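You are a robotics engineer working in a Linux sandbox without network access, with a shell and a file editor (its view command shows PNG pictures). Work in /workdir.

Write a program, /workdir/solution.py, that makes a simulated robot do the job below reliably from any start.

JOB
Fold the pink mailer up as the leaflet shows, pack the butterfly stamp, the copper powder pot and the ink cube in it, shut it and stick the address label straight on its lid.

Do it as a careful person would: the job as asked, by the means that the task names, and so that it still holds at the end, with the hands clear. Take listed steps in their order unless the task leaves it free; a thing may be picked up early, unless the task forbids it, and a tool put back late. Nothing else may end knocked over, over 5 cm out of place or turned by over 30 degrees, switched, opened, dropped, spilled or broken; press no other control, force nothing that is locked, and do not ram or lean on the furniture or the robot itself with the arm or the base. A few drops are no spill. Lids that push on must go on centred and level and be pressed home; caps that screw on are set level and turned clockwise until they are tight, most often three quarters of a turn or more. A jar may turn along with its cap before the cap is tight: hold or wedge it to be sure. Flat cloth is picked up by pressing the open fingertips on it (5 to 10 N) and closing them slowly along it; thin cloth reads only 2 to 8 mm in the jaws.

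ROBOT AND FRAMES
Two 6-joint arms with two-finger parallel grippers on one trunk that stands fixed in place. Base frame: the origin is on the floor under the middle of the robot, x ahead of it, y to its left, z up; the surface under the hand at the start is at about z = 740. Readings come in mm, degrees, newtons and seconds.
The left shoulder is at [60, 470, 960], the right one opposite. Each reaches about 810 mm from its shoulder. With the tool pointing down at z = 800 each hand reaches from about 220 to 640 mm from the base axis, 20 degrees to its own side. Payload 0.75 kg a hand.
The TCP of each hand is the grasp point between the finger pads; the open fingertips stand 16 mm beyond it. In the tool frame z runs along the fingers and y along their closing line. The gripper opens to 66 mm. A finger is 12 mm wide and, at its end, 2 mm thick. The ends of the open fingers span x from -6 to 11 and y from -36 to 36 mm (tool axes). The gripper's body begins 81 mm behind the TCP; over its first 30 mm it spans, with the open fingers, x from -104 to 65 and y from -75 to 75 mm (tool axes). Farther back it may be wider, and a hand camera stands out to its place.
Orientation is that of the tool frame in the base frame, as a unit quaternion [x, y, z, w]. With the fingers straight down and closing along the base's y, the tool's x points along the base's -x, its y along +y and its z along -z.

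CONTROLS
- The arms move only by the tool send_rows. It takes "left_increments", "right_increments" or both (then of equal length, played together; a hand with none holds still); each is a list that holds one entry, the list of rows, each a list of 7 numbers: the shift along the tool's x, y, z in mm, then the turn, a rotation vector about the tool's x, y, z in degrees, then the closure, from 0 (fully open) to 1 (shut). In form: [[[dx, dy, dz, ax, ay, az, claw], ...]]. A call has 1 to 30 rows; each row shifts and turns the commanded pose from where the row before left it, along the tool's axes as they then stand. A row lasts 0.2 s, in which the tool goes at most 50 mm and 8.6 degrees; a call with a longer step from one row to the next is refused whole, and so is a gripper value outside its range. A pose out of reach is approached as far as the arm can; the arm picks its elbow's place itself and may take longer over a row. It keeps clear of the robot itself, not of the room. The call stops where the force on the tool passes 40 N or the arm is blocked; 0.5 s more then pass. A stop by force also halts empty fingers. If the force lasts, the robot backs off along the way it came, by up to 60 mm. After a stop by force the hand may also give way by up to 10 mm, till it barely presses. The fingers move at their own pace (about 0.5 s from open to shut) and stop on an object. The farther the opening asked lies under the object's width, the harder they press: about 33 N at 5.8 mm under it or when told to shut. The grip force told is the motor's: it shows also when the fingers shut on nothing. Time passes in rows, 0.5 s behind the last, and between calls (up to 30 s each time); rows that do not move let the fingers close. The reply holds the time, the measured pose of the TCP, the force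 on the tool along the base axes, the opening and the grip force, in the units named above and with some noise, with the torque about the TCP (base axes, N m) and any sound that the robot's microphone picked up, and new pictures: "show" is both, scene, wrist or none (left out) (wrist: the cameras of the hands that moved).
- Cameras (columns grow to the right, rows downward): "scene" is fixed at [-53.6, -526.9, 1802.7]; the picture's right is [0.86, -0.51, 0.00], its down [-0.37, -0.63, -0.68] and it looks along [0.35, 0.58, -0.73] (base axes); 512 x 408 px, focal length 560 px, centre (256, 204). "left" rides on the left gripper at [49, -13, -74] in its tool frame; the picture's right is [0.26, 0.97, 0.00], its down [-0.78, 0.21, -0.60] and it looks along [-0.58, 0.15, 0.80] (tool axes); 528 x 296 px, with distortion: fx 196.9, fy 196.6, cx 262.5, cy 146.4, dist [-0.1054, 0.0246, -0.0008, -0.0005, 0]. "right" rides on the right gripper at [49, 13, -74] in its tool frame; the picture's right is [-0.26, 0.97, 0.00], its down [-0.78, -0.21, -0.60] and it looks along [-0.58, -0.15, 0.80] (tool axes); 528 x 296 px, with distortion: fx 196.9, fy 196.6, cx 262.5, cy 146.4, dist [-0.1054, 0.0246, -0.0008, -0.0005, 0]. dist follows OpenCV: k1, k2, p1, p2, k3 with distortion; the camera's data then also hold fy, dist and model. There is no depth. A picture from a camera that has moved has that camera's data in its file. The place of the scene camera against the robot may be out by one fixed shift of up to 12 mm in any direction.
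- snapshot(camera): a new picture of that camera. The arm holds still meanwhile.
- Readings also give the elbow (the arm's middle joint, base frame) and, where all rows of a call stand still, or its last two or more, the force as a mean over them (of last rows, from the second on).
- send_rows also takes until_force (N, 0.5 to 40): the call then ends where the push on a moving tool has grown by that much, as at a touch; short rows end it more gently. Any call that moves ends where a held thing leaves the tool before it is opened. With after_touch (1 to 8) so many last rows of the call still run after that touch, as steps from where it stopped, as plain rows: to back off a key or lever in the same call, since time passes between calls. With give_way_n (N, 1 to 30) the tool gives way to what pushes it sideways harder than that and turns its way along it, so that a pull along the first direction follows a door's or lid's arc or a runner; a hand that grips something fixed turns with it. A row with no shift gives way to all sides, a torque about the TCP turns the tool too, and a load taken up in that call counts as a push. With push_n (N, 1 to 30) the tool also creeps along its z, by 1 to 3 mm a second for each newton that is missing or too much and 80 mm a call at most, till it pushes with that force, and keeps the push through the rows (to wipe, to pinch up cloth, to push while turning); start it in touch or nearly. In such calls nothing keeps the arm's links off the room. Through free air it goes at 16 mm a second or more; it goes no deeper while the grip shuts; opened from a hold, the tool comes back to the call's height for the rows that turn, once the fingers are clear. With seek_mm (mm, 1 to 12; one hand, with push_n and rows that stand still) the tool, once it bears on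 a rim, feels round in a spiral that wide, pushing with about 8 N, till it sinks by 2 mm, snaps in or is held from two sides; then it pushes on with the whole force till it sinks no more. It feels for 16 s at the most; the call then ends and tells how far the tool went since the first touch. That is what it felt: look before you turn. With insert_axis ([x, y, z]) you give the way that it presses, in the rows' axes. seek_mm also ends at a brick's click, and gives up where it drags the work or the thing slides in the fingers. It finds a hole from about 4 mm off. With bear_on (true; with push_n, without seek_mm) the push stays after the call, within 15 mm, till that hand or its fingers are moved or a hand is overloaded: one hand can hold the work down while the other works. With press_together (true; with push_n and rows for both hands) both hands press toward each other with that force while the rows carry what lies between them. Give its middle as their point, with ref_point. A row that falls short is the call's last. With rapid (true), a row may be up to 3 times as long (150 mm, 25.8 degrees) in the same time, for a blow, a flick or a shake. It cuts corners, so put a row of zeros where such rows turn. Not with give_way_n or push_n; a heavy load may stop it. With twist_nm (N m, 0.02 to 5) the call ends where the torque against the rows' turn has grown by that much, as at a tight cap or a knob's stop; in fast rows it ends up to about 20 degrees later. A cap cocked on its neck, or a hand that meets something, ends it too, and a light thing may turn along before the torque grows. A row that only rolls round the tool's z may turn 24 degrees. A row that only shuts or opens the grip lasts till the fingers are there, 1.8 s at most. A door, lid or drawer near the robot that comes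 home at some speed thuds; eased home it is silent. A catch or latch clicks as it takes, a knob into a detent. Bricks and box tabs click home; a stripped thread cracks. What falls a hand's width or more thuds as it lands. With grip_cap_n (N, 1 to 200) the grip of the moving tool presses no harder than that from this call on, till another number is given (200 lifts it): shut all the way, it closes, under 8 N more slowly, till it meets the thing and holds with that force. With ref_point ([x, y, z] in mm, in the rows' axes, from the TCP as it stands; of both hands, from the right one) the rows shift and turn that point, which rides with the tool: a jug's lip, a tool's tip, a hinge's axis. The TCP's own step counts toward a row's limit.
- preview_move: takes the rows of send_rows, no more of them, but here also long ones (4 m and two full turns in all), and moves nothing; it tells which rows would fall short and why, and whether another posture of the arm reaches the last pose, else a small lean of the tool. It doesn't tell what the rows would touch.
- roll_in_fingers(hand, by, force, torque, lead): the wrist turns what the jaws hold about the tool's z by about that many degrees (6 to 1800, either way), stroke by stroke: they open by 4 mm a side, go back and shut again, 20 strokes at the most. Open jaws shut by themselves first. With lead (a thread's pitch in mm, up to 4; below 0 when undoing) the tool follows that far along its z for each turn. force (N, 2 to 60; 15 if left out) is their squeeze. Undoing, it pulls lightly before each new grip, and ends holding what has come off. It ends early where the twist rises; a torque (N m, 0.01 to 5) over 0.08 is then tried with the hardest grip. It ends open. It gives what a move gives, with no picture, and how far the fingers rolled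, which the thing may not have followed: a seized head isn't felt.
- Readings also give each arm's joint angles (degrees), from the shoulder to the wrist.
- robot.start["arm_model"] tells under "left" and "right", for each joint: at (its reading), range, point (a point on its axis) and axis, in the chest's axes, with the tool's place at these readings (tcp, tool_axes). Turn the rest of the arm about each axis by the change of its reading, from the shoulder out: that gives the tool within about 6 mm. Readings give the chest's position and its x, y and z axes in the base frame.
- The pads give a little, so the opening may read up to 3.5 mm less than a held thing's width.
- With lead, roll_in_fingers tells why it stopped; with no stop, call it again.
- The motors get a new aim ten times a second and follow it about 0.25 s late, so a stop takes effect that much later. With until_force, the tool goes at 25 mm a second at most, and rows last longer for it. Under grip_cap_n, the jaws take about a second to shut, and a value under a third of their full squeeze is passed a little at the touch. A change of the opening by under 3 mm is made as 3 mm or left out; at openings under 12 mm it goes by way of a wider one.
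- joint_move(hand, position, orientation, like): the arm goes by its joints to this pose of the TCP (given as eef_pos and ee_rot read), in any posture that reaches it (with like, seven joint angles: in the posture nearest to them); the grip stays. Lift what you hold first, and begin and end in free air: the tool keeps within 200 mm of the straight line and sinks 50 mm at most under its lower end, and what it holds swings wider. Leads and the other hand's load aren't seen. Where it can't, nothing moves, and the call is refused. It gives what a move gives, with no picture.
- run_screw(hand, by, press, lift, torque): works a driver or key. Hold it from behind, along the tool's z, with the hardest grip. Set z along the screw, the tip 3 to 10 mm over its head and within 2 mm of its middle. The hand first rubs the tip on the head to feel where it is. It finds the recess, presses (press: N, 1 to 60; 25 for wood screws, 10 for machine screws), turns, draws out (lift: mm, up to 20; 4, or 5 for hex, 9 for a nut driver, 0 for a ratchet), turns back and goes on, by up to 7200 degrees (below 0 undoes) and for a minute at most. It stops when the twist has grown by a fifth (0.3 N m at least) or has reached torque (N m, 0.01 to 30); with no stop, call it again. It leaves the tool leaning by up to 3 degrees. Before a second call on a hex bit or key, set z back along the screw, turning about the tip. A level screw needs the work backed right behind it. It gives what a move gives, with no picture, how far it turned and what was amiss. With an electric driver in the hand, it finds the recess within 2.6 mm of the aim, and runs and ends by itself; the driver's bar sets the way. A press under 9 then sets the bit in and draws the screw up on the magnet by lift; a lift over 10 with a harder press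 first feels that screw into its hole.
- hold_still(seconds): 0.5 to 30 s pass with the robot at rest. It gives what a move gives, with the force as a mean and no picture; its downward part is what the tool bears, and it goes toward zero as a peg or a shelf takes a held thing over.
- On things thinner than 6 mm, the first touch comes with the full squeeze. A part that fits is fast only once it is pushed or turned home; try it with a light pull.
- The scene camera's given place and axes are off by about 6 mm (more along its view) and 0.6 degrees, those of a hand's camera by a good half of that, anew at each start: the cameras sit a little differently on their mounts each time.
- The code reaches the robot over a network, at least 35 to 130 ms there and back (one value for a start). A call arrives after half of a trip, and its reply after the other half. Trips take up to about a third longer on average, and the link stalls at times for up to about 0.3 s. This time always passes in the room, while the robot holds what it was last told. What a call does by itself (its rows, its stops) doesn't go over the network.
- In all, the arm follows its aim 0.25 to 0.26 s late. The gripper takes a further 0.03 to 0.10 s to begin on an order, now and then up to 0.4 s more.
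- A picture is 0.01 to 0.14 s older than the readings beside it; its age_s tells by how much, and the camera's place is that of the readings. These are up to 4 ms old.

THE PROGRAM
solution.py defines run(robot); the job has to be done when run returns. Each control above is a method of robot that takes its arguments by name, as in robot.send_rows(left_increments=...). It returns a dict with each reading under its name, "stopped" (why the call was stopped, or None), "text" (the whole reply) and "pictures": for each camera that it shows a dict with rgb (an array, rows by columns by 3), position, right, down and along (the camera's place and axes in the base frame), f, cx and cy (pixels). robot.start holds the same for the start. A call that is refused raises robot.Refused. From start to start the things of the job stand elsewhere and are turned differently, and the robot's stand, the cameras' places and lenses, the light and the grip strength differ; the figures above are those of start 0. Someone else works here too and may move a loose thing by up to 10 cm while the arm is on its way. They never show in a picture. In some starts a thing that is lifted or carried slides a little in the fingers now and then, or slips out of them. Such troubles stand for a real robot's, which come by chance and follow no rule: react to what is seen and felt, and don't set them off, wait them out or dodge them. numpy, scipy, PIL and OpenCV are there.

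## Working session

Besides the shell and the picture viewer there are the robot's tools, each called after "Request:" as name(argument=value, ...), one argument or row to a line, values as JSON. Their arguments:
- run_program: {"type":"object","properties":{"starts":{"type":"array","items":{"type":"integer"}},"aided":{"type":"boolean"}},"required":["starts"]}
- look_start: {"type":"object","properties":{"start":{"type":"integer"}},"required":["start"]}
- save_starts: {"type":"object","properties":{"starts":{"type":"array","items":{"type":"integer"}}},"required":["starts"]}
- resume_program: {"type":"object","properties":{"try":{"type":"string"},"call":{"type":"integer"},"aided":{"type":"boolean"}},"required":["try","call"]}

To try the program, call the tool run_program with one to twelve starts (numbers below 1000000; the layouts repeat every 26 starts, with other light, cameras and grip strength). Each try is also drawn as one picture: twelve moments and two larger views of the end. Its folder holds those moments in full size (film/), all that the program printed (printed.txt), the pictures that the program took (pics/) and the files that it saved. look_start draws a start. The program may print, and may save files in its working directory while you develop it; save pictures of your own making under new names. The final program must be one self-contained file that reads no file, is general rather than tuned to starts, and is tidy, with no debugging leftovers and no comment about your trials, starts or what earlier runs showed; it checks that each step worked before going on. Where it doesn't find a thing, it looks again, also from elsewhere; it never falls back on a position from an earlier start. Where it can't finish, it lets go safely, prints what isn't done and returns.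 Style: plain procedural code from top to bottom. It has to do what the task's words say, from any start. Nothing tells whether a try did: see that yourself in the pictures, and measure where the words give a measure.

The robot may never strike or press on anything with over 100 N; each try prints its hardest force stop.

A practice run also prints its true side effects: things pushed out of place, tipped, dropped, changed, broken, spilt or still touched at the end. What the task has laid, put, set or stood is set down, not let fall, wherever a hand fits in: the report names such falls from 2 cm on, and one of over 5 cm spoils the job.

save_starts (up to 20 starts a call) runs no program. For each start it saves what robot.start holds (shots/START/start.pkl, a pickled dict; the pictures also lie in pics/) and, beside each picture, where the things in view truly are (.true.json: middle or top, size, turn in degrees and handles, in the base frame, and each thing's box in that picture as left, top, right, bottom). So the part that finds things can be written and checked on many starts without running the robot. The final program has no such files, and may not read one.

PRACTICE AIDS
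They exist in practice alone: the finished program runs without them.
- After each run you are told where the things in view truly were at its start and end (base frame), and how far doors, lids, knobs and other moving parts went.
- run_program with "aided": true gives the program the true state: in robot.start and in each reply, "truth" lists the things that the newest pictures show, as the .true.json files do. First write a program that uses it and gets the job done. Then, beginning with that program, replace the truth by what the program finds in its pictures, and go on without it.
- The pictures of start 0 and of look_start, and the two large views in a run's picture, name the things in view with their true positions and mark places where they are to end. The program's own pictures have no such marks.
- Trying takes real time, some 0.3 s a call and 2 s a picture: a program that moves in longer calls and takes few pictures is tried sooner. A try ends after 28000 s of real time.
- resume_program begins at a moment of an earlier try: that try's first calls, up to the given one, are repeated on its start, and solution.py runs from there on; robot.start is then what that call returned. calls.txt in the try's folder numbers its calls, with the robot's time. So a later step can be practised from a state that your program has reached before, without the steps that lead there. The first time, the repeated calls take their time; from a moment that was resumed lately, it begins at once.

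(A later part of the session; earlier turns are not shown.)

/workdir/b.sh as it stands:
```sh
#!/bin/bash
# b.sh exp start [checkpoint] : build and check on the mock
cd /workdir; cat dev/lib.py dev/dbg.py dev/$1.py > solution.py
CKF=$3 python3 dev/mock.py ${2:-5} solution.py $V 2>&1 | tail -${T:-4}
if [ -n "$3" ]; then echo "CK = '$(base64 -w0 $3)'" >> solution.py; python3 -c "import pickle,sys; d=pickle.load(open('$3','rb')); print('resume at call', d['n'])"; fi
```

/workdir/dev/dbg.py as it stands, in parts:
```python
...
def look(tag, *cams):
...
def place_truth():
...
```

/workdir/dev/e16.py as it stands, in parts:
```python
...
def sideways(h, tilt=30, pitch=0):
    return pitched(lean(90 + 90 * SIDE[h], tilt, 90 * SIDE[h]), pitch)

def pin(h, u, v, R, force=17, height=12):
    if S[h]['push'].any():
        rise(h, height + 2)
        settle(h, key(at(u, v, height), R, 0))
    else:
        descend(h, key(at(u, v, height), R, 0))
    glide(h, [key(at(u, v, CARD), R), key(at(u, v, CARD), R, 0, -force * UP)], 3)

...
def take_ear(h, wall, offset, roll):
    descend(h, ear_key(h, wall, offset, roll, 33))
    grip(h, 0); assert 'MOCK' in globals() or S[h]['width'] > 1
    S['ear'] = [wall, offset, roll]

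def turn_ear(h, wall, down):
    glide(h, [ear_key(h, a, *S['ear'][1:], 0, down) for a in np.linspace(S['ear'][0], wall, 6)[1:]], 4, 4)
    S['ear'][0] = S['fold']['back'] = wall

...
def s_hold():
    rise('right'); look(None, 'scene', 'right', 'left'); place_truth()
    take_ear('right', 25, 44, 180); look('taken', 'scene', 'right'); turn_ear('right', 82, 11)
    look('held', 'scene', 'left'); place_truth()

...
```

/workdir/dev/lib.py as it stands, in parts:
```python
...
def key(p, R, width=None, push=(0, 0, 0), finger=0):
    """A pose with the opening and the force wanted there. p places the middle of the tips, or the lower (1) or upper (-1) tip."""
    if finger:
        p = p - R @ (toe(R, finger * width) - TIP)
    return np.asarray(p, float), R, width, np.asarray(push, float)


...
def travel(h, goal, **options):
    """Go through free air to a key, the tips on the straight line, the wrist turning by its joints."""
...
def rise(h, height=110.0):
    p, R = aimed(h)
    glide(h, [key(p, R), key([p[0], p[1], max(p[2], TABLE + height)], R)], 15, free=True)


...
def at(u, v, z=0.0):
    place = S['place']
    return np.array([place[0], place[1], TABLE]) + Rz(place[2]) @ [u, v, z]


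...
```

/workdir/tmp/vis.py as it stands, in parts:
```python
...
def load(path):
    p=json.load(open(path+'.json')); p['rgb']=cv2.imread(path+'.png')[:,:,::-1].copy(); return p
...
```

```bash
cd /workdir && cat runs/045_start5/printed.txt | grep -v TEXT | cut -c1-220; ls runs/045_start5 runs/045_start5/pics | head -120; cat dev/mock.py
```

```text
== s_known done, call 2
[18s] pinned [389.0, 16.0, 741.0] y-90.0 t0
 touch [131.1  77.1   1.5] [-16.4, -20.0, 9.2]
[34s]  lifted [109.8  78.3  41.4] [390.0, 16.0, 741.0] y-89.0 t0 Rbe=57
[55s] back ear [390.0, 16.0, 741.0] y-89.0 t0 Rbe=92
 touch [197.9 -15.3   1.5] [-10.9, -18.7, 9.4]
[69s]  lifted [169.8 -17.   44.7] [390.0, 17.0, 741.0] y-89.0 t0 Rtop=1 Rin=21 Rbe=92
[76s] side [390.0, 17.0, 741.0] y-89.0 t0 Rin=21 Rtop=1
== s_right done, call 34
[91s] pinned [390.0, 17.0, 741.0] y-89.0 t0 Rbe=92 Rtop=1 Rin=21
 touch [-131.9   77.7    2.6] [-16.1, 19.6, 10.2]
[104s]  lifted [-113.7   79.8   39.6] [391.0, 17.0, 741.0] y-89.0 t0 Lbe=52 Rbe=92 Rtop=1
[126s] back ear [392.0, 17.0, 741.0] y-90.0 t0 Lbe=92 Rbe=92 Rtop=1 Rin=21
 touch [-198.6  -14.7    2.1] [-11.2, 18.5, 12.2]
[140s]  lifted [-175.   -14.7   45.4] [392.0, 15.0, 741.0] y-90.0 t0 Lin=55 Ltop=3 Rbe=92 Rtop=1
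[147s] side [392.0, 15.0, 741.0] y-90.0 t0 Rbe=92 Rtop=1 Lin=25 Ltop=1 Rin=21
== s_left done, call 65
[170s] stroke 1 [390.0, 18.0, 741.0] y-89.0 t0 Lbe=89 Ltop=1 B=67 Lin=25 Rbe=92
[180s] rocked [396.0, 17.0, 765.0] y-90.0 t27 Lbe=90 Lout=1 Ltop=1 Lin=25 B=27 Rin=21
== s_raise done, call 84
[187s] under [396.0, 17.0, 765.0] y-90.0 t27 Lbe=90 Lout=1 Ltop=1 B=27 Lin=25 Rtop=1
[198s] pinned [-8.2  1.5  5.5] [395.0, 16.0, 741.0] y-88.0 t0 F=31 B=26 Lbe=90 Lout=1 Rbe=92 Rout=1 Ltop=1
[201s] fold [ 20.7 -50.2  39.3] [-9.3  2.9  5.4] [395.0, 16.0, 741.0] y-88.0 t0 F=99 B=26 Lbe=90 Lout=1 Rbe=92 Rout=1 Ltop=1
[205s] front [395.0, 16.0, 741.0] y-88.0 t0 B=26 F=49 Lbe=90 Lout=1 Rbe=92 Ltop=1 Rout=1
== s_front done, call 100
[222s] pinned [395.0, 16.0, 741.0] y-88.0 t0 B=26 Lbe=90 F=49 Rbe=92 Lout=1 Ltop=1 Rout=1
[232s] fold [ -2.9 -21.9  25.3] [395.0, 16.0, 741.0] y-87.0 t0 F=149 B=26 Lbe=89 Rfe=-35 Rbe=91 Lfe=-35 Ltop=1
[234s] fold [ -0.4 -20.4  17.6] [-8.8 32.3  5.7] [395.0, 16.0, 741.0] y-87.0 t0 F=160 B=26 Lbe=89 Rfe=-73 Lfe=-73 Rbe=91 Ltop=1
[238s] front [395.0, 16.0, 741.0] y-87.0 t0 B=26 F=88 Lbe=89 Rbe=91 Rfe=-36 Lfe=-36 Ltop=1
== s_front2 done, call 118
[257s]  propped [ -8.  -17.8   5. ] [394.0, 11.0, 741.0] y-87.0 t0 F=82 B=26 Rfe=-36 Lfe=-36 Lbe=89 Rbe=91 Ltop=1 Rtop=1
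[267s]  sweep [ 56.3 -40.3  13.4] [394.0, 10.0, 741.0] y-87.0 t0 Rfe=169 F=81 Rtop=1 Rbe=91 B=26 Lfe=-36 Rin=20 Lbe=89
[270s] ear [393.0, 10.0, 741.0] y-87.0 t0 F=80 Rfe=87 Rbe=91 Rtop=1 B=26 Lfe=-36 Rin=20 Lbe=89 Ltop=1
[288s]  propped [  0.7 -27.9   4.5] [386.0, 2.0, 741.0] y-86.0 t0 F=80 Rfe=87 Lfe=-36 B=26 Rbe=91 Lbe=89 Rtop=1 Ltop=1
[298s]  sweep [-55.3 -41.1  13.8] [385.0, 1.0, 741.0] y-86.0 t0 Lfe=168 F=80 Rfe=87 Ltop=1 Lbe=89 B=26 Lin=25 Rbe=91
[301s] ear [385.0, 1.0, 741.0] y-86.0 t0 F=79 Lfe=87 Rfe=87 Lbe=89 Ltop=1 B=26 Lin=25 Rbe=91
== s_ears done, call 158
[319s]  bumped [385.0, 1.0, 741.0] y-86.0 t0 Lfe=87 F=93 B=26 Rfe=87 Rbe=91 Lbe=89 Ltop=1 Rtop=1
[322s]  free [385.0, 1.0, 741.0] y-86.0 t0 F=88 B=26 Rfe=87 Rbe=91 Lfe=87 Lbe=89 Rtop=1
[324s] ready [367.0, -19.0, 741.0] y-87.0 t0 F=88 B=25 Rfe=87 Lfe=87 Rbe=91 Lbe=89 Rtop=1
== s_bump done, call 174
[342s] taken [373.0, -18.0, 764.0] y-87.0 t25 Rbe=90 Lfe=87 Rfe=87 F=88 Rtop=1 B=26 Rin=20 Ltop=1
[346s] held [368.0, -18.0, 742.0] y-86.0 t0 Rbe=91 Rfe=87 Rout=1 Rtop=1 Lfe=87 Rin=20 B=56 F=88 Lbe=89
== s_hold done, call 189
[358s]  raising [-167.8  -24.2   37.8] [367.0, -19.0, 742.0] y-86.0 t0 Rbe=91 Lin=38 Rfe=87 Rout=1 Ltop=6 Lout=10 Lfe=87 Rtop=1 Rin=20
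[362s]  raising [-94.5 -22.7  83.9] [367.0, -19.0, 742.0] y-86.0 t0 Rbe=90 Lin=46 Rfe=87 Rout=1 Ltop=10 Rtop=1 Lfe=87 Lout=68 Rin=20
[366s]  left [367.0, -19.0, 742.0] y-86.0 t0 Rbe=90 Rfe=87 Rout=1 Rtop=1 Lin=26 Rin=20 B=58 F=88 Ltop=1
== s_side done, call 201
[378s]  raised [-69.1 -22.9  69.2] [367.0, -19.0, 741.0] y-85.0 t0 Rbe=91 Ltop=22 Lin=52 Lfe=97 Lout=91 Rfe=87 Rout=1 Rtop=1 Lbe=92 Rin=20
[380s]  curl [-60.7 -23.   57.8] [367.0, -19.0, 741.0] y-85.0 t0 Ltop=47 Rbe=91 Lin=55 Lfe=97 Lout=91 Rfe=87 Rout=1 Lbe=94 Rtop=1 F=88
[382s]  upright [367.0, -19.0, 741.0] y-85.0 t0 Ltop=48 Rbe=90 Lin=55 Lfe=94 Lout=91 Rfe=87 Rout=1 Lbe=95 Rtop=1 Rin=20 F=88
[384s]  curl [-53.6 -23.4  42.3] [367.0, -19.0, 741.0] y-85.0 t0 Ltop=61 Lfe=90 Rbe=90 Lin=62 Lout=90 Rfe=87 Rout=1 Lbe=97 Rtop=1 F=88
[387s]  curl [-56.4 -24.3  25.7] [367.0, -19.0, 741.0] y-85.0 t0 Lfe=90 Lin=90 Lout=90 Rbe=90 Ltop=55 Rfe=87 Rout=1 Lbe=93 Rtop=1 F=88 Rin=20
STOP stopped in row 5 (left hand): the held thing left the tool; the commanded pose is now the measured one
STOP stopped in row 1 (left hand): the held thing left the tool; the commanded pose is now the measured one
[393s]  curl [-63.2 -22.3  16. ] [368.0, -21.0, 742.0] y-85.0 t0 Lfe=89 Lin=112 Lout=89 Rbe=90 Ltop=47 Rfe=88 Rout=1 Lbe=89 Rtop=1 F=88 Rin=20
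STOP stopped in row 4 (left hand): the held thing left the tool; the commanded pose is now the measured one
[397s]  curl [-74.7 -22.9  11.7] [367.0, -21.0, 742.0] y-84.0 t0 Lfe=90 Lout=90 Lin=123 Rbe=90 Ltop=51 Rout=1 Lbe=90 Rtop=1 F=87 Rin=20
[398s] rolled [368.0, -22.0, 742.0] y-84.0 t0 Lfe=90 Lout=90 Lin=123 Rbe=91 Ltop=56 Rout=1 Lbe=90 Rtop=1 F=87 Rin=20
[399s] opened [367.0, -19.0, 742.0] y-85.0 t0 Lfe=90 Rbe=89 Lout=90 Lin=117 Ltop=40 Rout=1 Lbe=89 Rtop=1 F=82 Rin=20
== s_roll done, call 228
runs/045_start5:
calls.txt
ck_s_bump.pkl
ck_s_ears.pkl
ck_s_front.pkl
ck_s_front2.pkl
ck_s_hold.pkl
ck_s_known.pkl
ck_s_left.pkl
ck_s_raise.pkl
ck_s_right.pkl
ck_s_roll.pkl
ck_s_side.pkl
film
film.png
log.pkl
pics
printed.txt
solution.py

runs/045_start5/pics:
000_left.json
000_left.png
000_right.json
000_right.png
000_scene.json
000_scene.png
010_scene.json
010_scene.png
019_right.json
019_right.png
030_scene.json
030_scene.png
031_right.json
031_right.png
039_right.json
039_right.png
043_scene.json
043_scene.png
044_right.json
044_right.png
052_scene.json
052_scene.png
059_left.json
059_left.png
070_scene.json
070_scene.png
071_left.json
071_left.png
078_left.json
078_left.png
082_scene.json
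082_scene.png
083_left.json
083_left.png
088_scene.json
088_scene.png
089_right.json
089_right.png
095_scene.json
095_scene.png
096_left.json
096_left.png
103_scene.json
103_scene.png
104_left.json
104_left.png
105_right.json
105_right.png
108_scene.json
108_scene.png
109_right.json
109_right.png
115_scene.json
115_scene.png
116_right.json
116_right.png
118_right.json
118_right.png
121_scene.json
121_scene.png
122_right.json
122_right.png
130_scene.json
130_scene.png
131_right.json
131_right.png
135_right.json
135_right.png
138_right.json
138_right.png
141_scene.json
141_scene.png
142_right.json
142_right.png
150_scene.json
150_scene.png
151_right.json
151_right.png
154_scene.json
154_scene.png
155_right.json
155_right.png
159_right.json
159_right.png
161_scene.json
161_scene.png
162_right.json
162_right.png
164_scene.json
164_scene.png
165_right.json
165_right.png
166_left.json
166_left.png
171_scene.json
171_scene.png
172_left.json
172_left.png
175_scene.json
"""Kinematic stand-in: python3 dev/mock.py START [file]; checks reach and syntax only."""
import sys, pickle, json, copy, numpy as np, runpy, os
from scipy.spatial.transform import Rotation
s=int(sys.argv[1]); f=sys.argv[2] if len(sys.argv)>2 else '/workdir/solution.py'
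start=pickle.load(open(f'/workdir/shots/{s}/start.pkl','rb'))
start['truth']=json.load(open(f'/workdir/shots/{s}/pics/000_scene.true.json'))['things']
G={'__name__':'sol'}; exec(compile(open(f).read(),f,'exec'),G)
os.chdir('/workdir/tmp')
import cv2
GRID={}
for n,(_,_,_,o) in G['PANELS'].items():
    o=np.array(o,np.float32); g=[(u,v,0) for u in np.arange(o[:,0].min(),o[:,0].max(),9) for v in np.arange(o[:,1].min(),o[:,1].max(),9) if cv2.pointPolygonTest(o,(float(u),float(v)),False)>0]
    GRID[n]=np.array(g+[(*p,0) for p in G['edge_points'](np.vstack([o,o[:1]]),6)[0]])
def lifted(p,Rm,w):
    z=min((p+Rm@[4,k*w/2,16])[2] for k in (-1,1))
    return p+[0,0,max(0,734-z)]
class R:
    Refused=RuntimeError
    def __init__(s): s.start=start; s.r=dict(start,text='t: 0'); s.n=0; s.q={}; s.p={}; s.pics=0
    def send_rows(s,show='none',**k):
        s.n+=1; r=dict(s.r)
        for h in ('left','right'):
            rows=k.get(h+'_increments')
            if not rows: continue
            assert len(rows[0])<=30
            arm=G['S'][h]; p,Rm=s.p.get(h,(np.array(start[h+'_eef_pos']),Rotation.from_quat(start[h+'_ee_rot']).as_matrix()))
            trace=[]
            for w in rows[0]:
                assert np.linalg.norm(w[:3])<=50 and np.linalg.norm(w[3:6])<=8.6 and 0<=w[6]<=1
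                p=p+Rm@w[:3]; Rm=Rm@G['rotv'](np.radians(w[3:6])); trace.append((lifted(p,Rm,66*(1-w[6])),Rm))
            s.p[h]=(p,Rm); q,e=G['ik'](arm,p,Rm,arm['aim']); q=q-arm['way']*G['friction'](arm,q)-G['wind_up'](arm,q,arm['push'])
            trace=[(a+(G['fk'](arm,q)[0]-p if np.any(arm['push']) else 0),b) for a,b in trace]; s.check(h,trace,rows[0])
            p,Rm=G['fk'](arm,q); r[h+'_eef_pos']=list(p); r[h+'_ee_rot']=list(Rotation.from_matrix(Rm).as_quat())
            r[h+'_joint angles']=list(np.insert(np.degrees(q),2,0)); r[h+'_gripper_width']=66*(1-rows[0][-1][6]); n=len(rows[0])
        r['t']+=0.2*n+0.5; s.r=r; s.pics+=show!='none'; return r
    def check(s,h,trace,rows):
        S=G['S']; o='left' if h=='right' else 'right'; worst={}
        po,Ro=G['where'](o,np.zeros(3)); po=lifted(po,Ro,S[o]['width']); Bo=G['hand_balls'](o,S[o]['width']); Po=po+Bo[:,:3]@Ro.T
        frames=G['panel_frames'](S.get('fold',{}),S['place']) if 'place' in S else {}; keep=[1,2]+list(range(4,16))
        lab=[t for t in start['truth'] if t['name']=='address label']
        for (p,Rm),w in zip(trace,rows):
            B=G['hand_balls'](h,66*(1-w[6])); P=p+B[:,:3]@Rm.T
            d={'other':(np.linalg.norm(P[:,None]-Po,axis=2)-B[:,3:]-Bo[:,3]).min(),
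               'platform':(np.hypot(np.maximum(P[:,0]-180,0),np.maximum(P[:,2]-833,0))-B[:,3]).min(),
               'table':(P[6:,2]-740-B[6:,3]).min()}
            if lab:
                Q=(P-lab[0]['centre'])@G['Rz'](lab[0]['yaw'])-[0,24,-38]
                d['feeder']=(np.linalg.norm(np.maximum(np.abs(Q)-[58,69,38],0),axis=1)-B[:,3]).min()
            for n,(Q,t) in frames.items():
                if n!='base': d[n]=(np.linalg.norm((GRID[n]@Q.T+t)[:,None]-P[keep],axis=2)-B[keep,3]).min()+9
            for k,v in d.items(): worst[k]=min(worst.get(k,99),v)
        bad={k:round(v-9*(k in GRID)) for k,v in worst.items() if v<12}
        if bad:
            f=sys._getframe(); names=[]
            while f: names.append(f.f_code.co_name); f=f.f_back
            print('CLOSE',s.n,h,bad,[n for n in names if n not in('check','send_rows','g','play','glide','staged','run','<module>')])
    def snapshot(s,camera): s.pics+=1; return s.r
    def hold_still(s,seconds): return s.r
G['MOCK']=True
if os.environ.get('CKF'):
    import base64
    G['CK']=base64.b64encode(open('/workdir/'+os.environ['CKF'],'rb').read())
    d=pickle.load(open('/workdir/'+os.environ['CKF'],'rb')); start.update({k:v for k,v in d['S']['reply'].items() if k not in ('truth','text','stopped')})
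    POSE={h:d['S'][h]['cmd'] for h in ('left','right')}
else: POSE={}
G['calibrate']=lambda pics,place:np.array(place,float)
if len(sys.argv)<=3: G['print']=lambda *a,**k:None
rb=R(); rb.p.update(POSE)
try: G['run'](rb)
finally: print('calls',rb.n,'pics',rb.pics,'t',round(rb.r['t']))
```

View /workdir/start0/pics/000_scene.png

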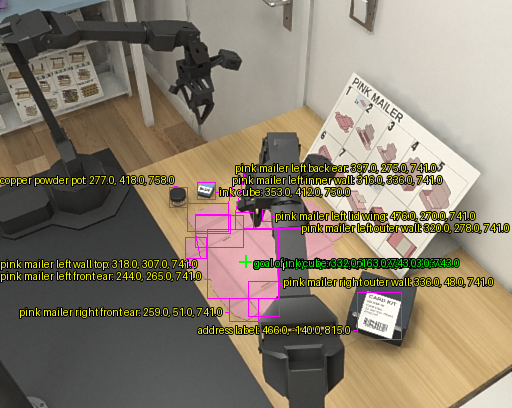

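```bash
cd /workdir && ls runs/045_start5/pics | grep png | tail -22; cat tmp/mp.py
```

```text
203_left.png
210_scene.png
211_right.png
213_scene.png
214_left.png
220_left.png
222_left.png
225_left.png
226_scene.png
227_left.png
232_left.png
234_left.png
236_scene.png
237_left.png
239_left.png
241_left.png
245_left.png
248_left.png
250_scene.png
251_left.png
253_scene.png
254_left.png
import sys, glob, numpy as np, cv2
# usage: mp.py out cols scale files...
out,cols,sc=sys.argv[1],int(sys.argv[2]),float(sys.argv[3])
ims=[]
for f in sys.argv[4:]:
    im=cv2.imread(f); im=cv2.resize(im,None,fx=sc,fy=sc,interpolation=cv2.INTER_CUBIC if sc>1 else cv2.INTER_AREA)
    cv2.putText(im,f.split('/')[-1][:-4],(4,16),0,0.55,(0,255,255),2); ims.append(im)
H=max(i.shape[0] for i in ims);W=max(i.shape[1] for i in ims)
ims=[cv2.copyMakeBorder(i,0,H-i.shape[0],0,W-i.shape[1],0) for i in ims]
while len(ims)%cols: ims.append(np.zeros_like(ims[0]))
cv2.imwrite(out,np.vstack([np.hstack(ims[i:i+cols]) for i in range(0,len(ims),cols)]))
```

```bash
cd /workdir && P=runs/045_start5/pics; python3 tmp/mp.py tmp/m.png 3 1.0 $P/213_scene.png $P/214_left.png $P/226_scene.png $P/232_left.png $P/234_left.png $P/236_scene.png $P/239_left.png $P/241_left.png $P/254_left.png
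```

```text
(no output)
```

View /workdir/tmp/m.png

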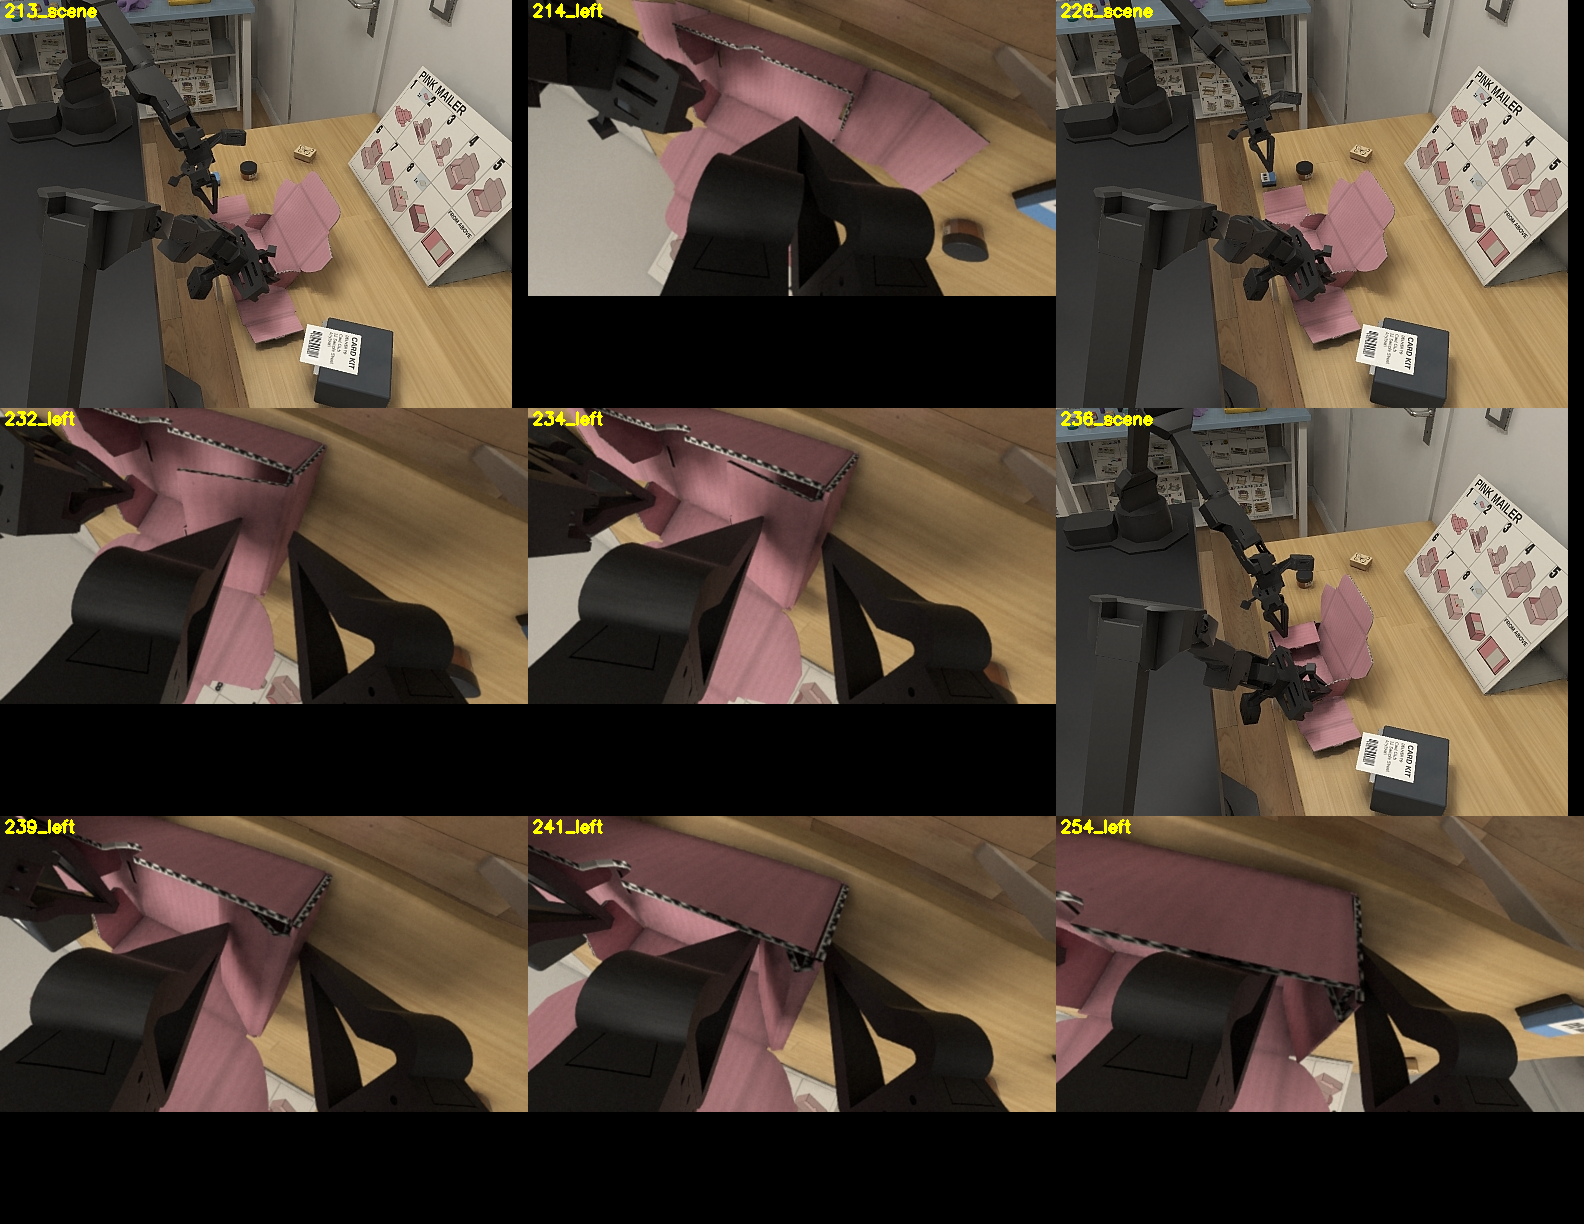

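```bash
cd /workdir && python3 - <<'E'
s=open('dev/e16.py').read()
s=s.replace("""    rise('right'); look(None, 'scene', 'right', 'left'); place_truth()
    take_ear('right', 25, 44, 180); look('taken', 'scene', 'right'); turn_ear('right', 82, 11)
    look('held', 'scene', 'left'); place_truth()""","""    pin('left', -36, 4, sideways('left', 28)); rise('right'); look('swapped', 'scene', 'right', 'left'); place_truth()
    take_ear('right', 26, 46, 180); look('taken', 'scene', 'right'); turn_ear('right', 82, 11)
    rise('left'); look('held', 'scene', 'left'); place_truth()""")
open('dev/e16.py','w').write(s)
E
T=20 ./b.sh e16 5 runs/045_start5/ck_s_bump.pkl
```

```text
CLOSE 2 left {'other': 11, 'left front ear': 3} ['settle', 'descend', 'pin', 's_hold']
CLOSE 3 left {'other': -1} ['pin', 's_hold']
CLOSE 4 right {'other': 12} ['rise', 's_hold']
CLOSE 5 right {'other': 11} ['travel', 'descend', 'take_ear', 's_hold']
CLOSE 8 right {'right back ear': 2} ['grip', 'take_ear', 's_hold']
CLOSE 10 left {'lid': -11, 'tuck': -10, 'left front ear': -5, 'left back ear': -5, 'left wing': -18} ['rise', 's_hold']
CLOSE 18 left {'left inner': -1} ['roll', 's_roll']
CLOSE 20 right {'right front ear': 0} ['turn_ear', 'roll', 's_roll']
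CLOSE 21 left {'left wing': 2} ['roll', 's_roll']
CLOSE 22 left {'left wing': -3} ['roll', 's_roll']
CLOSE 23 left {'front': -3, 'lid': 0, 'tuck': 3, 'left wing': -3} ['roll', 's_roll']
CLOSE 24 left {'front': -3, 'lid': 0, 'tuck': 1, 'left front ear': -3, 'left wing': -1} ['roll', 's_roll']
CLOSE 25 left {'front': -3, 'lid': 1, 'tuck': 2, 'left front ear': -9, 'left wing': 2} ['grip', 'roll', 's_roll']
CLOSE 26 left {'front': -4, 'lid': 1, 'tuck': 2, 'left wing': 2} ['grip', 'roll', 's_roll']
calls 26 pics 24 t 393
resume at call 174
```

```bash
cd /workdir && python3 - <<'E'
s=open('dev/e16.py').read()
s=s.replace("""    pin('left', -36, 4, sideways('left', 28)); rise('right'); look('swapped', 'scene', 'right', 'left'); place_truth()
    take_ear('right', 26, 46, 180); look('taken', 'scene', 'right'); turn_ear('right', 82, 11)
    rise('left'); look('held', 'scene', 'left'); place_truth()""","""    pin('left', -44, 6, sideways('left', 30)); rise('right'); look('swapped', 'scene', 'right', 'left'); place_truth()
    take_ear('right', 26, 46, 180); look('taken', 'scene', 'right'); turn_ear('right', 30, 6)
    rise('left'); travel('left', key(at(-170, -30, 130), sideways('left', 25, 12))); turn_ear('right', 82, 11); look('held', 'scene', 'left'); place_truth()""")
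open('dev/e16.py','w').write(s)
E
T=20 ./b.sh e16 5 runs/045_start5/ck_s_bump.pkl | head -8
```

```text
CLOSE 2 left {'left front ear': -2} ['settle', 'descend', 'pin', 's_hold']
CLOSE 3 left {'other': 10} ['pin', 's_hold']
CLOSE 8 right {'right back ear': 2} ['grip', 'take_ear', 's_hold']
CLOSE 10 left {'left front ear': -12} ['rise', 's_hold']
CLOSE 20 left {'left inner': -1} ['roll', 's_roll']
CLOSE 22 right {'right front ear': 0} ['turn_ear', 'roll', 's_roll']
CLOSE 23 left {'left wing': 2} ['roll', 's_roll']
CLOSE 24 left {'left wing': -3} ['roll', 's_roll']Exception ignored on flushing sys.stdout:
BrokenPipeError: [Errno 32] Broken pipe
```

Request:
resume_program(
  try="045_start5",
  call=174,
  aided=true,
)

```text
start 5: the program ran to its end; ended at 408 s after 58 calls; force stops 0; side effects: kit box right back ear is still touched; kit box front is still touched; kit box flap is still touched; picture: runs/046_start5/film.png
truly, at the start (base frame, mm): pink mailer middle [389.0, 17.0, 741.0], turned -90.0 degrees; butterfly stamp middle [602.0, 315.0, 752.0], turned -46.0 degrees; pink mailer inside top [393.0, 17.0, 743.0], turned -90.0 degrees; copper powder pot middle [434.0, 269.0, 758.0], turned 44.0 degrees; ink cube middle [339.0, 267.0, 750.0], turned 86.0 degrees; address label middle [443.0, -284.0, 815.0], turned -119.0 degrees; pink mailer left inner wall middle [388.0, 190.0, 741.0], turned to 0.0 degrees (shut 90.0, open 0.0); pink mailer left wall top middle [388.0, 161.0, 741.0], turned to -0.0 degrees (shut 90.0, open 0.0); pink mailer left outer wall middle [388.0, 132.0, 741.0], turned to -0.0 degrees (shut 90.0, open 0.0); pink mailer left back ear middle [465.0, 124.0, 741.0], turned to 0.0 degrees (shut 90.0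, open 0.0); pink mailer left front ear middle [312.0, 123.0, 741.0], turned to -0.0 degrees (shut 90.0, open 0.0); pink mailer front wall middle [311.0, 16.0, 741.0], turned to 0.0 degrees (shut 90.0, open 0.0); pink mailer right front ear middle [313.0, -91.0, 741.0], turned to -0.0 degrees (shut 90.0, open 0.0); pink mailer left lid wing middle [543.0, 114.0, 741.0], turned to 0.0 degrees (shut 90.0, open 0.0); pink mailer right outer wall middle [390.0, -98.0, 741.0], turned to -0.0 degrees (shut 90.0, open 0.0); pink mailer right wall top middle [390.0, -128.0, 741.0], turned to -0.0 degrees (shut 90.0, open 0.0)
truly, at the end (base frame, mm): pink mailer middle [355.0, -26.0, 742.0], turned -88.0 degrees; butterfly stamp middle [602.0, 315.0, 752.0], turned -46.0 degrees; copper powder pot middle [434.0, 269.0, 758.0], turned 44.0 degrees; ink cube middle [339.0, 267.0, 750.0], turned 86.0 degrees; address label middle [443.0, -284.0, 815.0], turned -119.0 degrees; pink mailer left front ear middle [322.0, 58.0, 768.0], turned to 89.4 degrees (shut 90.0, open 0.0); pink mailer right back ear middle [387.0, -110.0, 766.0], turned to 89.6 degrees (shut 90.0, open 0.0); pink mailer left outer wall middle [352.0, 62.0, 768.0], turned to 89.5 degrees (shut 90.0, open 0.0); pink mailer left inner wall middle [352.0, 55.0, 770.0], turned to 99.1 degrees (shut 90.0, open 0.0); pink mailer left wall top middle [352.0, 59.0, 795.0], turned to 80.0 degrees (shut 90.0, open 0.0); pink mailer right outer wall middle [360.0, -141.0, 742.0], turned to 0.9 degrees (shut 90.0, open 0.0); pink mailer right front ear middle [328.0, -113.0, 768.0], turned to 87.0 degrees (shut 90.0, open 0.0); pink mailer left back ear middle [381.0, 60.0, 766.0], turned to 89.5 degrees (shut 90.0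, open 0.0); pink mailer right wall top middle [361.0, -171.0, 742.0], turned to 0.8 degrees (shut 90.0, open 0.0); pink mailer right lid wing middle [410.0, -120.0, 845.0], turned to 0.0 degrees (shut 90.0, open 0.0); pink mailer right inner wall middle [362.0, -198.0, 752.0], turned to 20.5 degrees (shut 90.0, open 0.0)
truly, parts that move: pink mailer left inner wall turns from 90 (shut) to 0 (open) degrees: 0 at the start, 0 to 100.1 on the way, 99.1 at the end; pink mailer left wall top turns from 90 (shut) to 0 (open) degrees: -0 at the start, -0 to 94.6 on the way, 80 at the end; pink mailer left outer wall turns from 90 (shut) to 0 (open) degrees: -0 at the start, -0.1 to 91.8 on the way, 89.5 at the end; pink mailer left back ear turns from 90 (shut) to 0 (open) degrees: 0 at the start, 0 to 172 on the way, 89.5 at the end; pink mailer left front ear turns from 90 (shut) to 0 (open) degrees: -0 at the start, -72.9 to 168.1 on the way, 89.4 at the end; pink mailer front wall turns from 90 (shut) to 0 (open) degrees: 0 at the start, 0 to 159.7 on the way, 82.2 at the end; pink mailer right front ear turns from 90 (shut) to 0 (open) degrees: -0 at the start, -72.9 to 168.7 on the way, 87 at the end; pink mailer left lid wing turns from 90 (shut) to 0 (open) degrees: 0 at the start, 0 to 0 on the way, 0 at the end
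[338s] swapped [366.0, -19.0, 742.0] y-87.0 t0 Lfe=84 B=25 F=93 Ltop=1 Lin=25 Rfe=87 Rbe=91 Lbe=89
[348s] taken [366.0, -19.0, 741.0] y-87.0 t0 Rbe=90 Lfe=83 Lbe=89 B=25 F=93 Ltop=1 Rfe=87
[360s] held [362.0, -22.0, 741.0] y-88.0 t0 Rbe=89 Rfe=87 Rtop=1 B=77 Rin=20 F=88 Lin=25
== s_hold done, call 194
[371s]  raising [-166.9  -25.2   38.5] [362.0, -22.0, 742.0] y-88.0 t0 Rbe=89 Lin=36 Rfe=87 Ltop=6 Lfe=81 Lout=12 Rtop=1 B=78
[376s]  raising [-92.9 -23.9  84.6] [361.0, -22.0, 741.0] y-88.0 t0 Rbe=89 Lin=41 Rfe=87 Ltop=8 Rtop=1 Lfe=87 B=78 Lout=72
[380s]  left [361.0, -22.0, 741.0] y-88.0 t0 Rbe=89 Rfe=87 Rtop=1 B=78 Rin=20 Lin=26 F=85
== s_side done, call 206
[392s]  raised [-68.9 -24.7  69.3] [360.0, -22.0, 741.0] y-87.0 t0 Rbe=90 Ltop=20 Lin=51 Lfe=110 Lout=92 Rfe=87 Lbe=97 Rtop=1 B=78
[394s]  curl [-59.7 -24.4  58. ] [360.0, -23.0, 741.0] y-87.0 t0 Rbe=90 Ltop=45 Lin=56 Lfe=107 Lout=92 Rfe=87 Lbe=96 Rtop=1 B=78
[396s]  upright [356.0, -24.0, 741.0] y-89.0 t0 Rbe=88 Ltop=46 Lin=55 Lfe=91 Lout=90 Rfe=87 Lbe=93 Rtop=1
[398s]  curl [-53.  -25.9  42.7] [356.0, -24.0, 741.0] y-89.0 t0 Rbe=88 Ltop=67 Lfe=90 Lin=56 Lout=90 Rfe=87 Lbe=92 Rtop=1
[400s]  curl [-55.2 -26.7  25. ] [356.0, -24.0, 741.0] y-89.0 t0 Rbe=88 Lfe=89 Lin=56 Lout=88 Ltop=87 Rfe=87 Lbe=90 Rtop=1
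[402s]  curl [-66.2 -25.2  15.5] [356.0, -24.0, 741.0] y-89.0 t0 Lfe=89 Rbe=88 Lin=66 Lout=89 Ltop=95 Rout=1 Rfe=87 Lbe=89 Rtop=1 F=85
STOP stopped in row 4 (left hand): the held thing left the tool; the commanded pose is now the measured one
[405s]  curl [-76.9 -27.1   8.5] [356.0, -25.0, 742.0] y-89.0 t0 Lfe=90 Rbe=89 Lout=90 Lin=100 Ltop=80 Rout=1 Lbe=90 Rtop=1 F=82 Rin=20
[407s] rolled [356.0, -26.0, 742.0] y-88.0 t0 Lfe=89 Rbe=89 Lout=90 Lin=100 Ltop=80 Rout=1 Lbe=90 Rtop=1 Rin=20 F=82
[408s] opened [355.0, -26.0, 742.0] y-88.0 t0 Lfe=89 Rbe=90 Lout=90 Lin=99 Ltop=80 Rout=1 Lbe=90 Rtop=1 Rin=20 B=91
== s_roll done, call 232
```

```bash
cd /workdir; tail -22 runs/046_start5/calls.txt | cut -c1-260; ls runs/046_start5/pics | grep png | tail -12; grep -c TEXT runs/046_start5/printed.txt; cat tmp/log.py
```

```text
211 392.1 s send_rows
212 392.1 s snapshot
213 394.1 s send_rows
214 394.2 s snapshot
215 396.0 s send_rows
216 396.0 s snapshot
217 396.1 s snapshot
218 398.1 s send_rows
219 398.1 s snapshot
220 399.9 s send_rows
221 400.0 s snapshot
222 401.6 s send_rows
223 401.6 s snapshot
224 404.6 s send_rows
225 405.3 s send_rows
226 405.4 s snapshot
227 406.6 s send_rows
228 406.6 s snapshot
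229 406.7 s snapshot
230 408.3 s send_rows
231 408.4 s snapshot
232 408.4 s snapshot
248_left.png
250_left.png
252_scene.png
253_left.png
255_left.png
257_left.png
259_left.png
262_left.png
264_scene.png
265_left.png
267_scene.png
268_left.png
0
import pickle,sys,numpy as np
np.set_printoptions(precision=0,suppress=True,linewidth=200)
f=open(f'/workdir/runs/{sys.argv[1]}/log.pkl','rb'); a,b=int(sys.argv[2]),int(sys.argv[3]); hs=sys.argv[4:] or ['left','right']
def s(v): return '%4.0f %4.0f %4.0f'%tuple(v)
while True:
    try: r=pickle.load(f)
    except EOFError: break
    if a<=r['n']<=b: print(r['n'],*['| %s tip %s off %s push %s F %s w %2.0f'%(h[0],s(r[h]['tip']),s(r[h]['off']),s(r[h]['push']),s(r[h]['F']),r[h]['w']) for h in hs])
```

View /workdir/runs/046_start5/film.png

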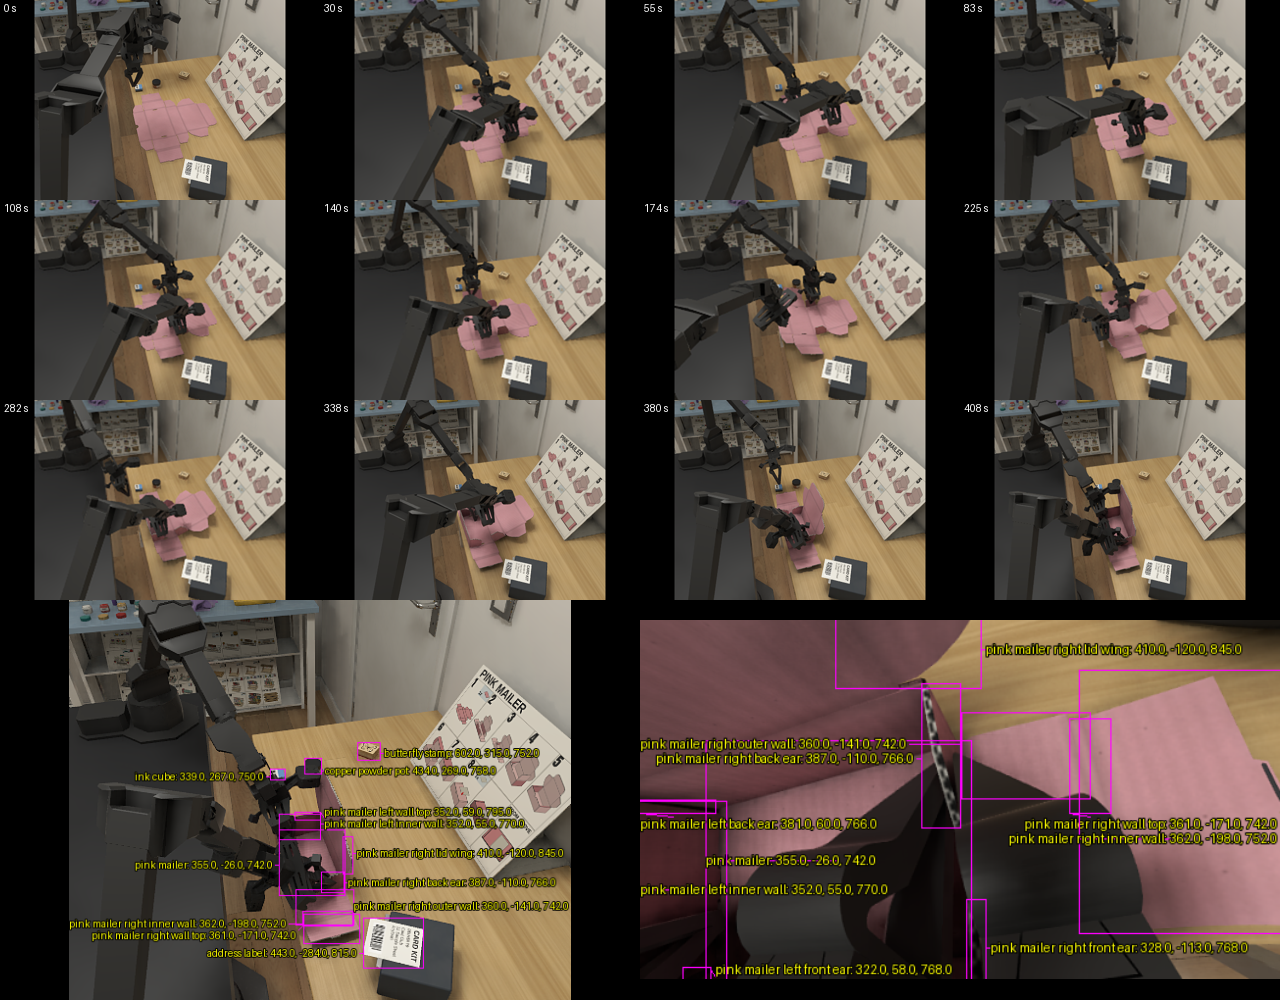

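```bash
cd /workdir && python3 - <<'E'
import pickle
d=pickle.load(open('runs/046_start5/ck_s_roll.pkl','rb'))
r=d['S']['reply']; print([k for k in r]); print(r['text'][:1500])
for t in r['truth']:
    if 'left' in t['name']: print(t)
E
python3 tmp/log.py 046_start5 206 232 left; P=runs/046_start5/pics; python3 tmp/mp.py tmp/m.png 3 1.0 $P/255_left.png $P/257_left.png $P/259_left.png $P/262_left.png $P/265_left.png $P/268_left.png
```

```text
['stopped', 'text', 't', 'left_eef_pos', 'left_ee_rot', 'left_wrist_force', 'left_mean force', 'left_torque', 'left_gripper_width', 'left_gripper_force', 'left_joint angles', 'left_elbow', 'right_eef_pos', 'right_ee_rot', 'right_wrist_force', 'right_mean force', 'right_torque', 'right_gripper_width', 'right_gripper_force', 'right_joint angles', 'right_elbow', "left joints allow a turn about the tool's z of", 'chest position', 'chest axes', 'truth']
t: 408.3
left_eef_pos: [332.1, 56.8, 763.5]
left_ee_rot: [-0.003, 0.984, -0.005, 0.176]
left_wrist_force: [0.9, -0.5, 0.9]
left_mean force: [1.32, -0.93, 1.14]
left_torque: [-0.03, 0.04, 0.09]
left_gripper_width: 33.1
left_gripper_force: 0.2
left_joint angles: [63.8, 39.6, 0.0, 92.8, -27.8, 41.2, 84.2]
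left_elbow: [165.2, 257.1, 1153.1]
right_eef_pos: [378.2, -111.9, 771.5]
right_ee_rot: [0.912, 0.026, 0.408, -0.004]
right_wrist_force: [-1.1, -1.0, 0.3]
right_mean force: [-0.39, -0.62, 0.84]
right_torque: [0.0, 0.07, -0.05]
right_gripper_width: 2.0
right_gripper_force: 32.4
right_joint angles: [64.3, 38.2, 0.0, 109.9, -85.1, 41.5, -46.2]
right_elbow: [161.0, -261.1, 1158.8]
left joints allow a turn about the tool's z of: [250.0, -90.0]
chest position: [0.1, -0.1, 959.9]
chest axes: [[1.0, 0.0, 0.0], [0.0, 1.0, 0.0], [0.0, 0.0, 1.0]]
{'name': 'pink mailer left front ear', 'centre': [322.0, 58.0, 768.0], 'handles': [[339.0, 59.0, 765.0]], 'moves': 'turns', 'axis': [0.06, 0.0, -1.0], 'pivot': [299.0, 57.0, 769.0], 'now': 89.4, 'shut_open': [90.0, 0.0]}
{'name': 'pink mailer left outer wall', 'centre': [352.0, 62.0, 768.0], 'moves': 'turns', 'axis': [1.0, 0.04, 0.0], 'pivot': [352.0, 62.0, 742.0], 'now': 89.5, 'shut_open': [90.0, 0.0]}
{'name': 'pink mailer left inner wall', 'centre': [352.0, 55.0, 770.0], 'handles': [[352.0, 55.0, 752.0]], 'moves': 'turns', 'axis': [1.0, 0.04, 0.0], 'pivot': [352.0, 56.0, 796.0], 'now': 99.1, 'shut_open': [90.0, 0.0]}
{'name': 'pink mailer left wall top', 'centre': [352.0, 59.0, 795.0], 'moves': 'turns', 'axis': [1.0, 0.04, 0.0], 'pivot': [352.0, 63.0, 795.0], 'now': 80.0, 'shut_open': [90.0, 0.0]}
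{'name': 'pink mailer left back ear', 'centre': [381.0, 60.0, 766.0], 'handles': [[364.0, 60.0, 762.0]], 'moves': 'turns', 'axis': [-0.02, 0.0, 1.0], 'pivot': [403.0, 61.0, 769.0], 'now': 89.5, 'shut_open': [90.0, 0.0]}
207 | l tip -181  -22  111 off   -1   -1    1 push    0    0    0 F    2   -1    3 w 14
208 | l tip -184  -20   48 off    1    2   -0 push    0    0    0 F    2   -0    2 w 14
209 | l tip -183  -20   47 off    1    2   -1 push    0    0    0 F   -6    5    4 w 14
210 | l tip -181  -21   48 off    0   -0   -0 push    0    0    0 F   -2    2   -2 w 14
211 | l tip  -82  -23   64 off   -3    3   -4 push    0    0    0 F   -5   11    5 w 28
213 | l tip  -75  -22   51 off   -3    2   -2 push    0    0    0 F   -4    8    6 w 34
215 | l tip  -74  -23   51 off   -3    1   -2 push    0    0    0 F   -3    6    6 w 34
218 | l tip  -71  -24   35 off   -4    1   -2 push    0    0    0 F   -4    7    6 w 41
220 | l tip  -73  -25   20 off   -5    1   -3 push    0    0    0 F   -4    8    4 w 38
222 | l tip  -78  -24   14 off   -3    2   -0 push    0    0    0 F   -3    9    7 w 24
224 | l tip  -84  -26    8 off   -4    2   -2 push    0    0    0 F    1   -1   -1 w 12
225 | l tip  -83  -27    8 off   -5    1   -2 push    0    0    0 F   -2    7    7 w 12
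227 | l tip  -83  -27    8 off   -5    1   -3 push    0    0    0 F   -1    7    9 w  8
230 | l tip  -84  -25    8 off   -3    2   -2 push    0    0    0 F    1   -0    1 w 33
```

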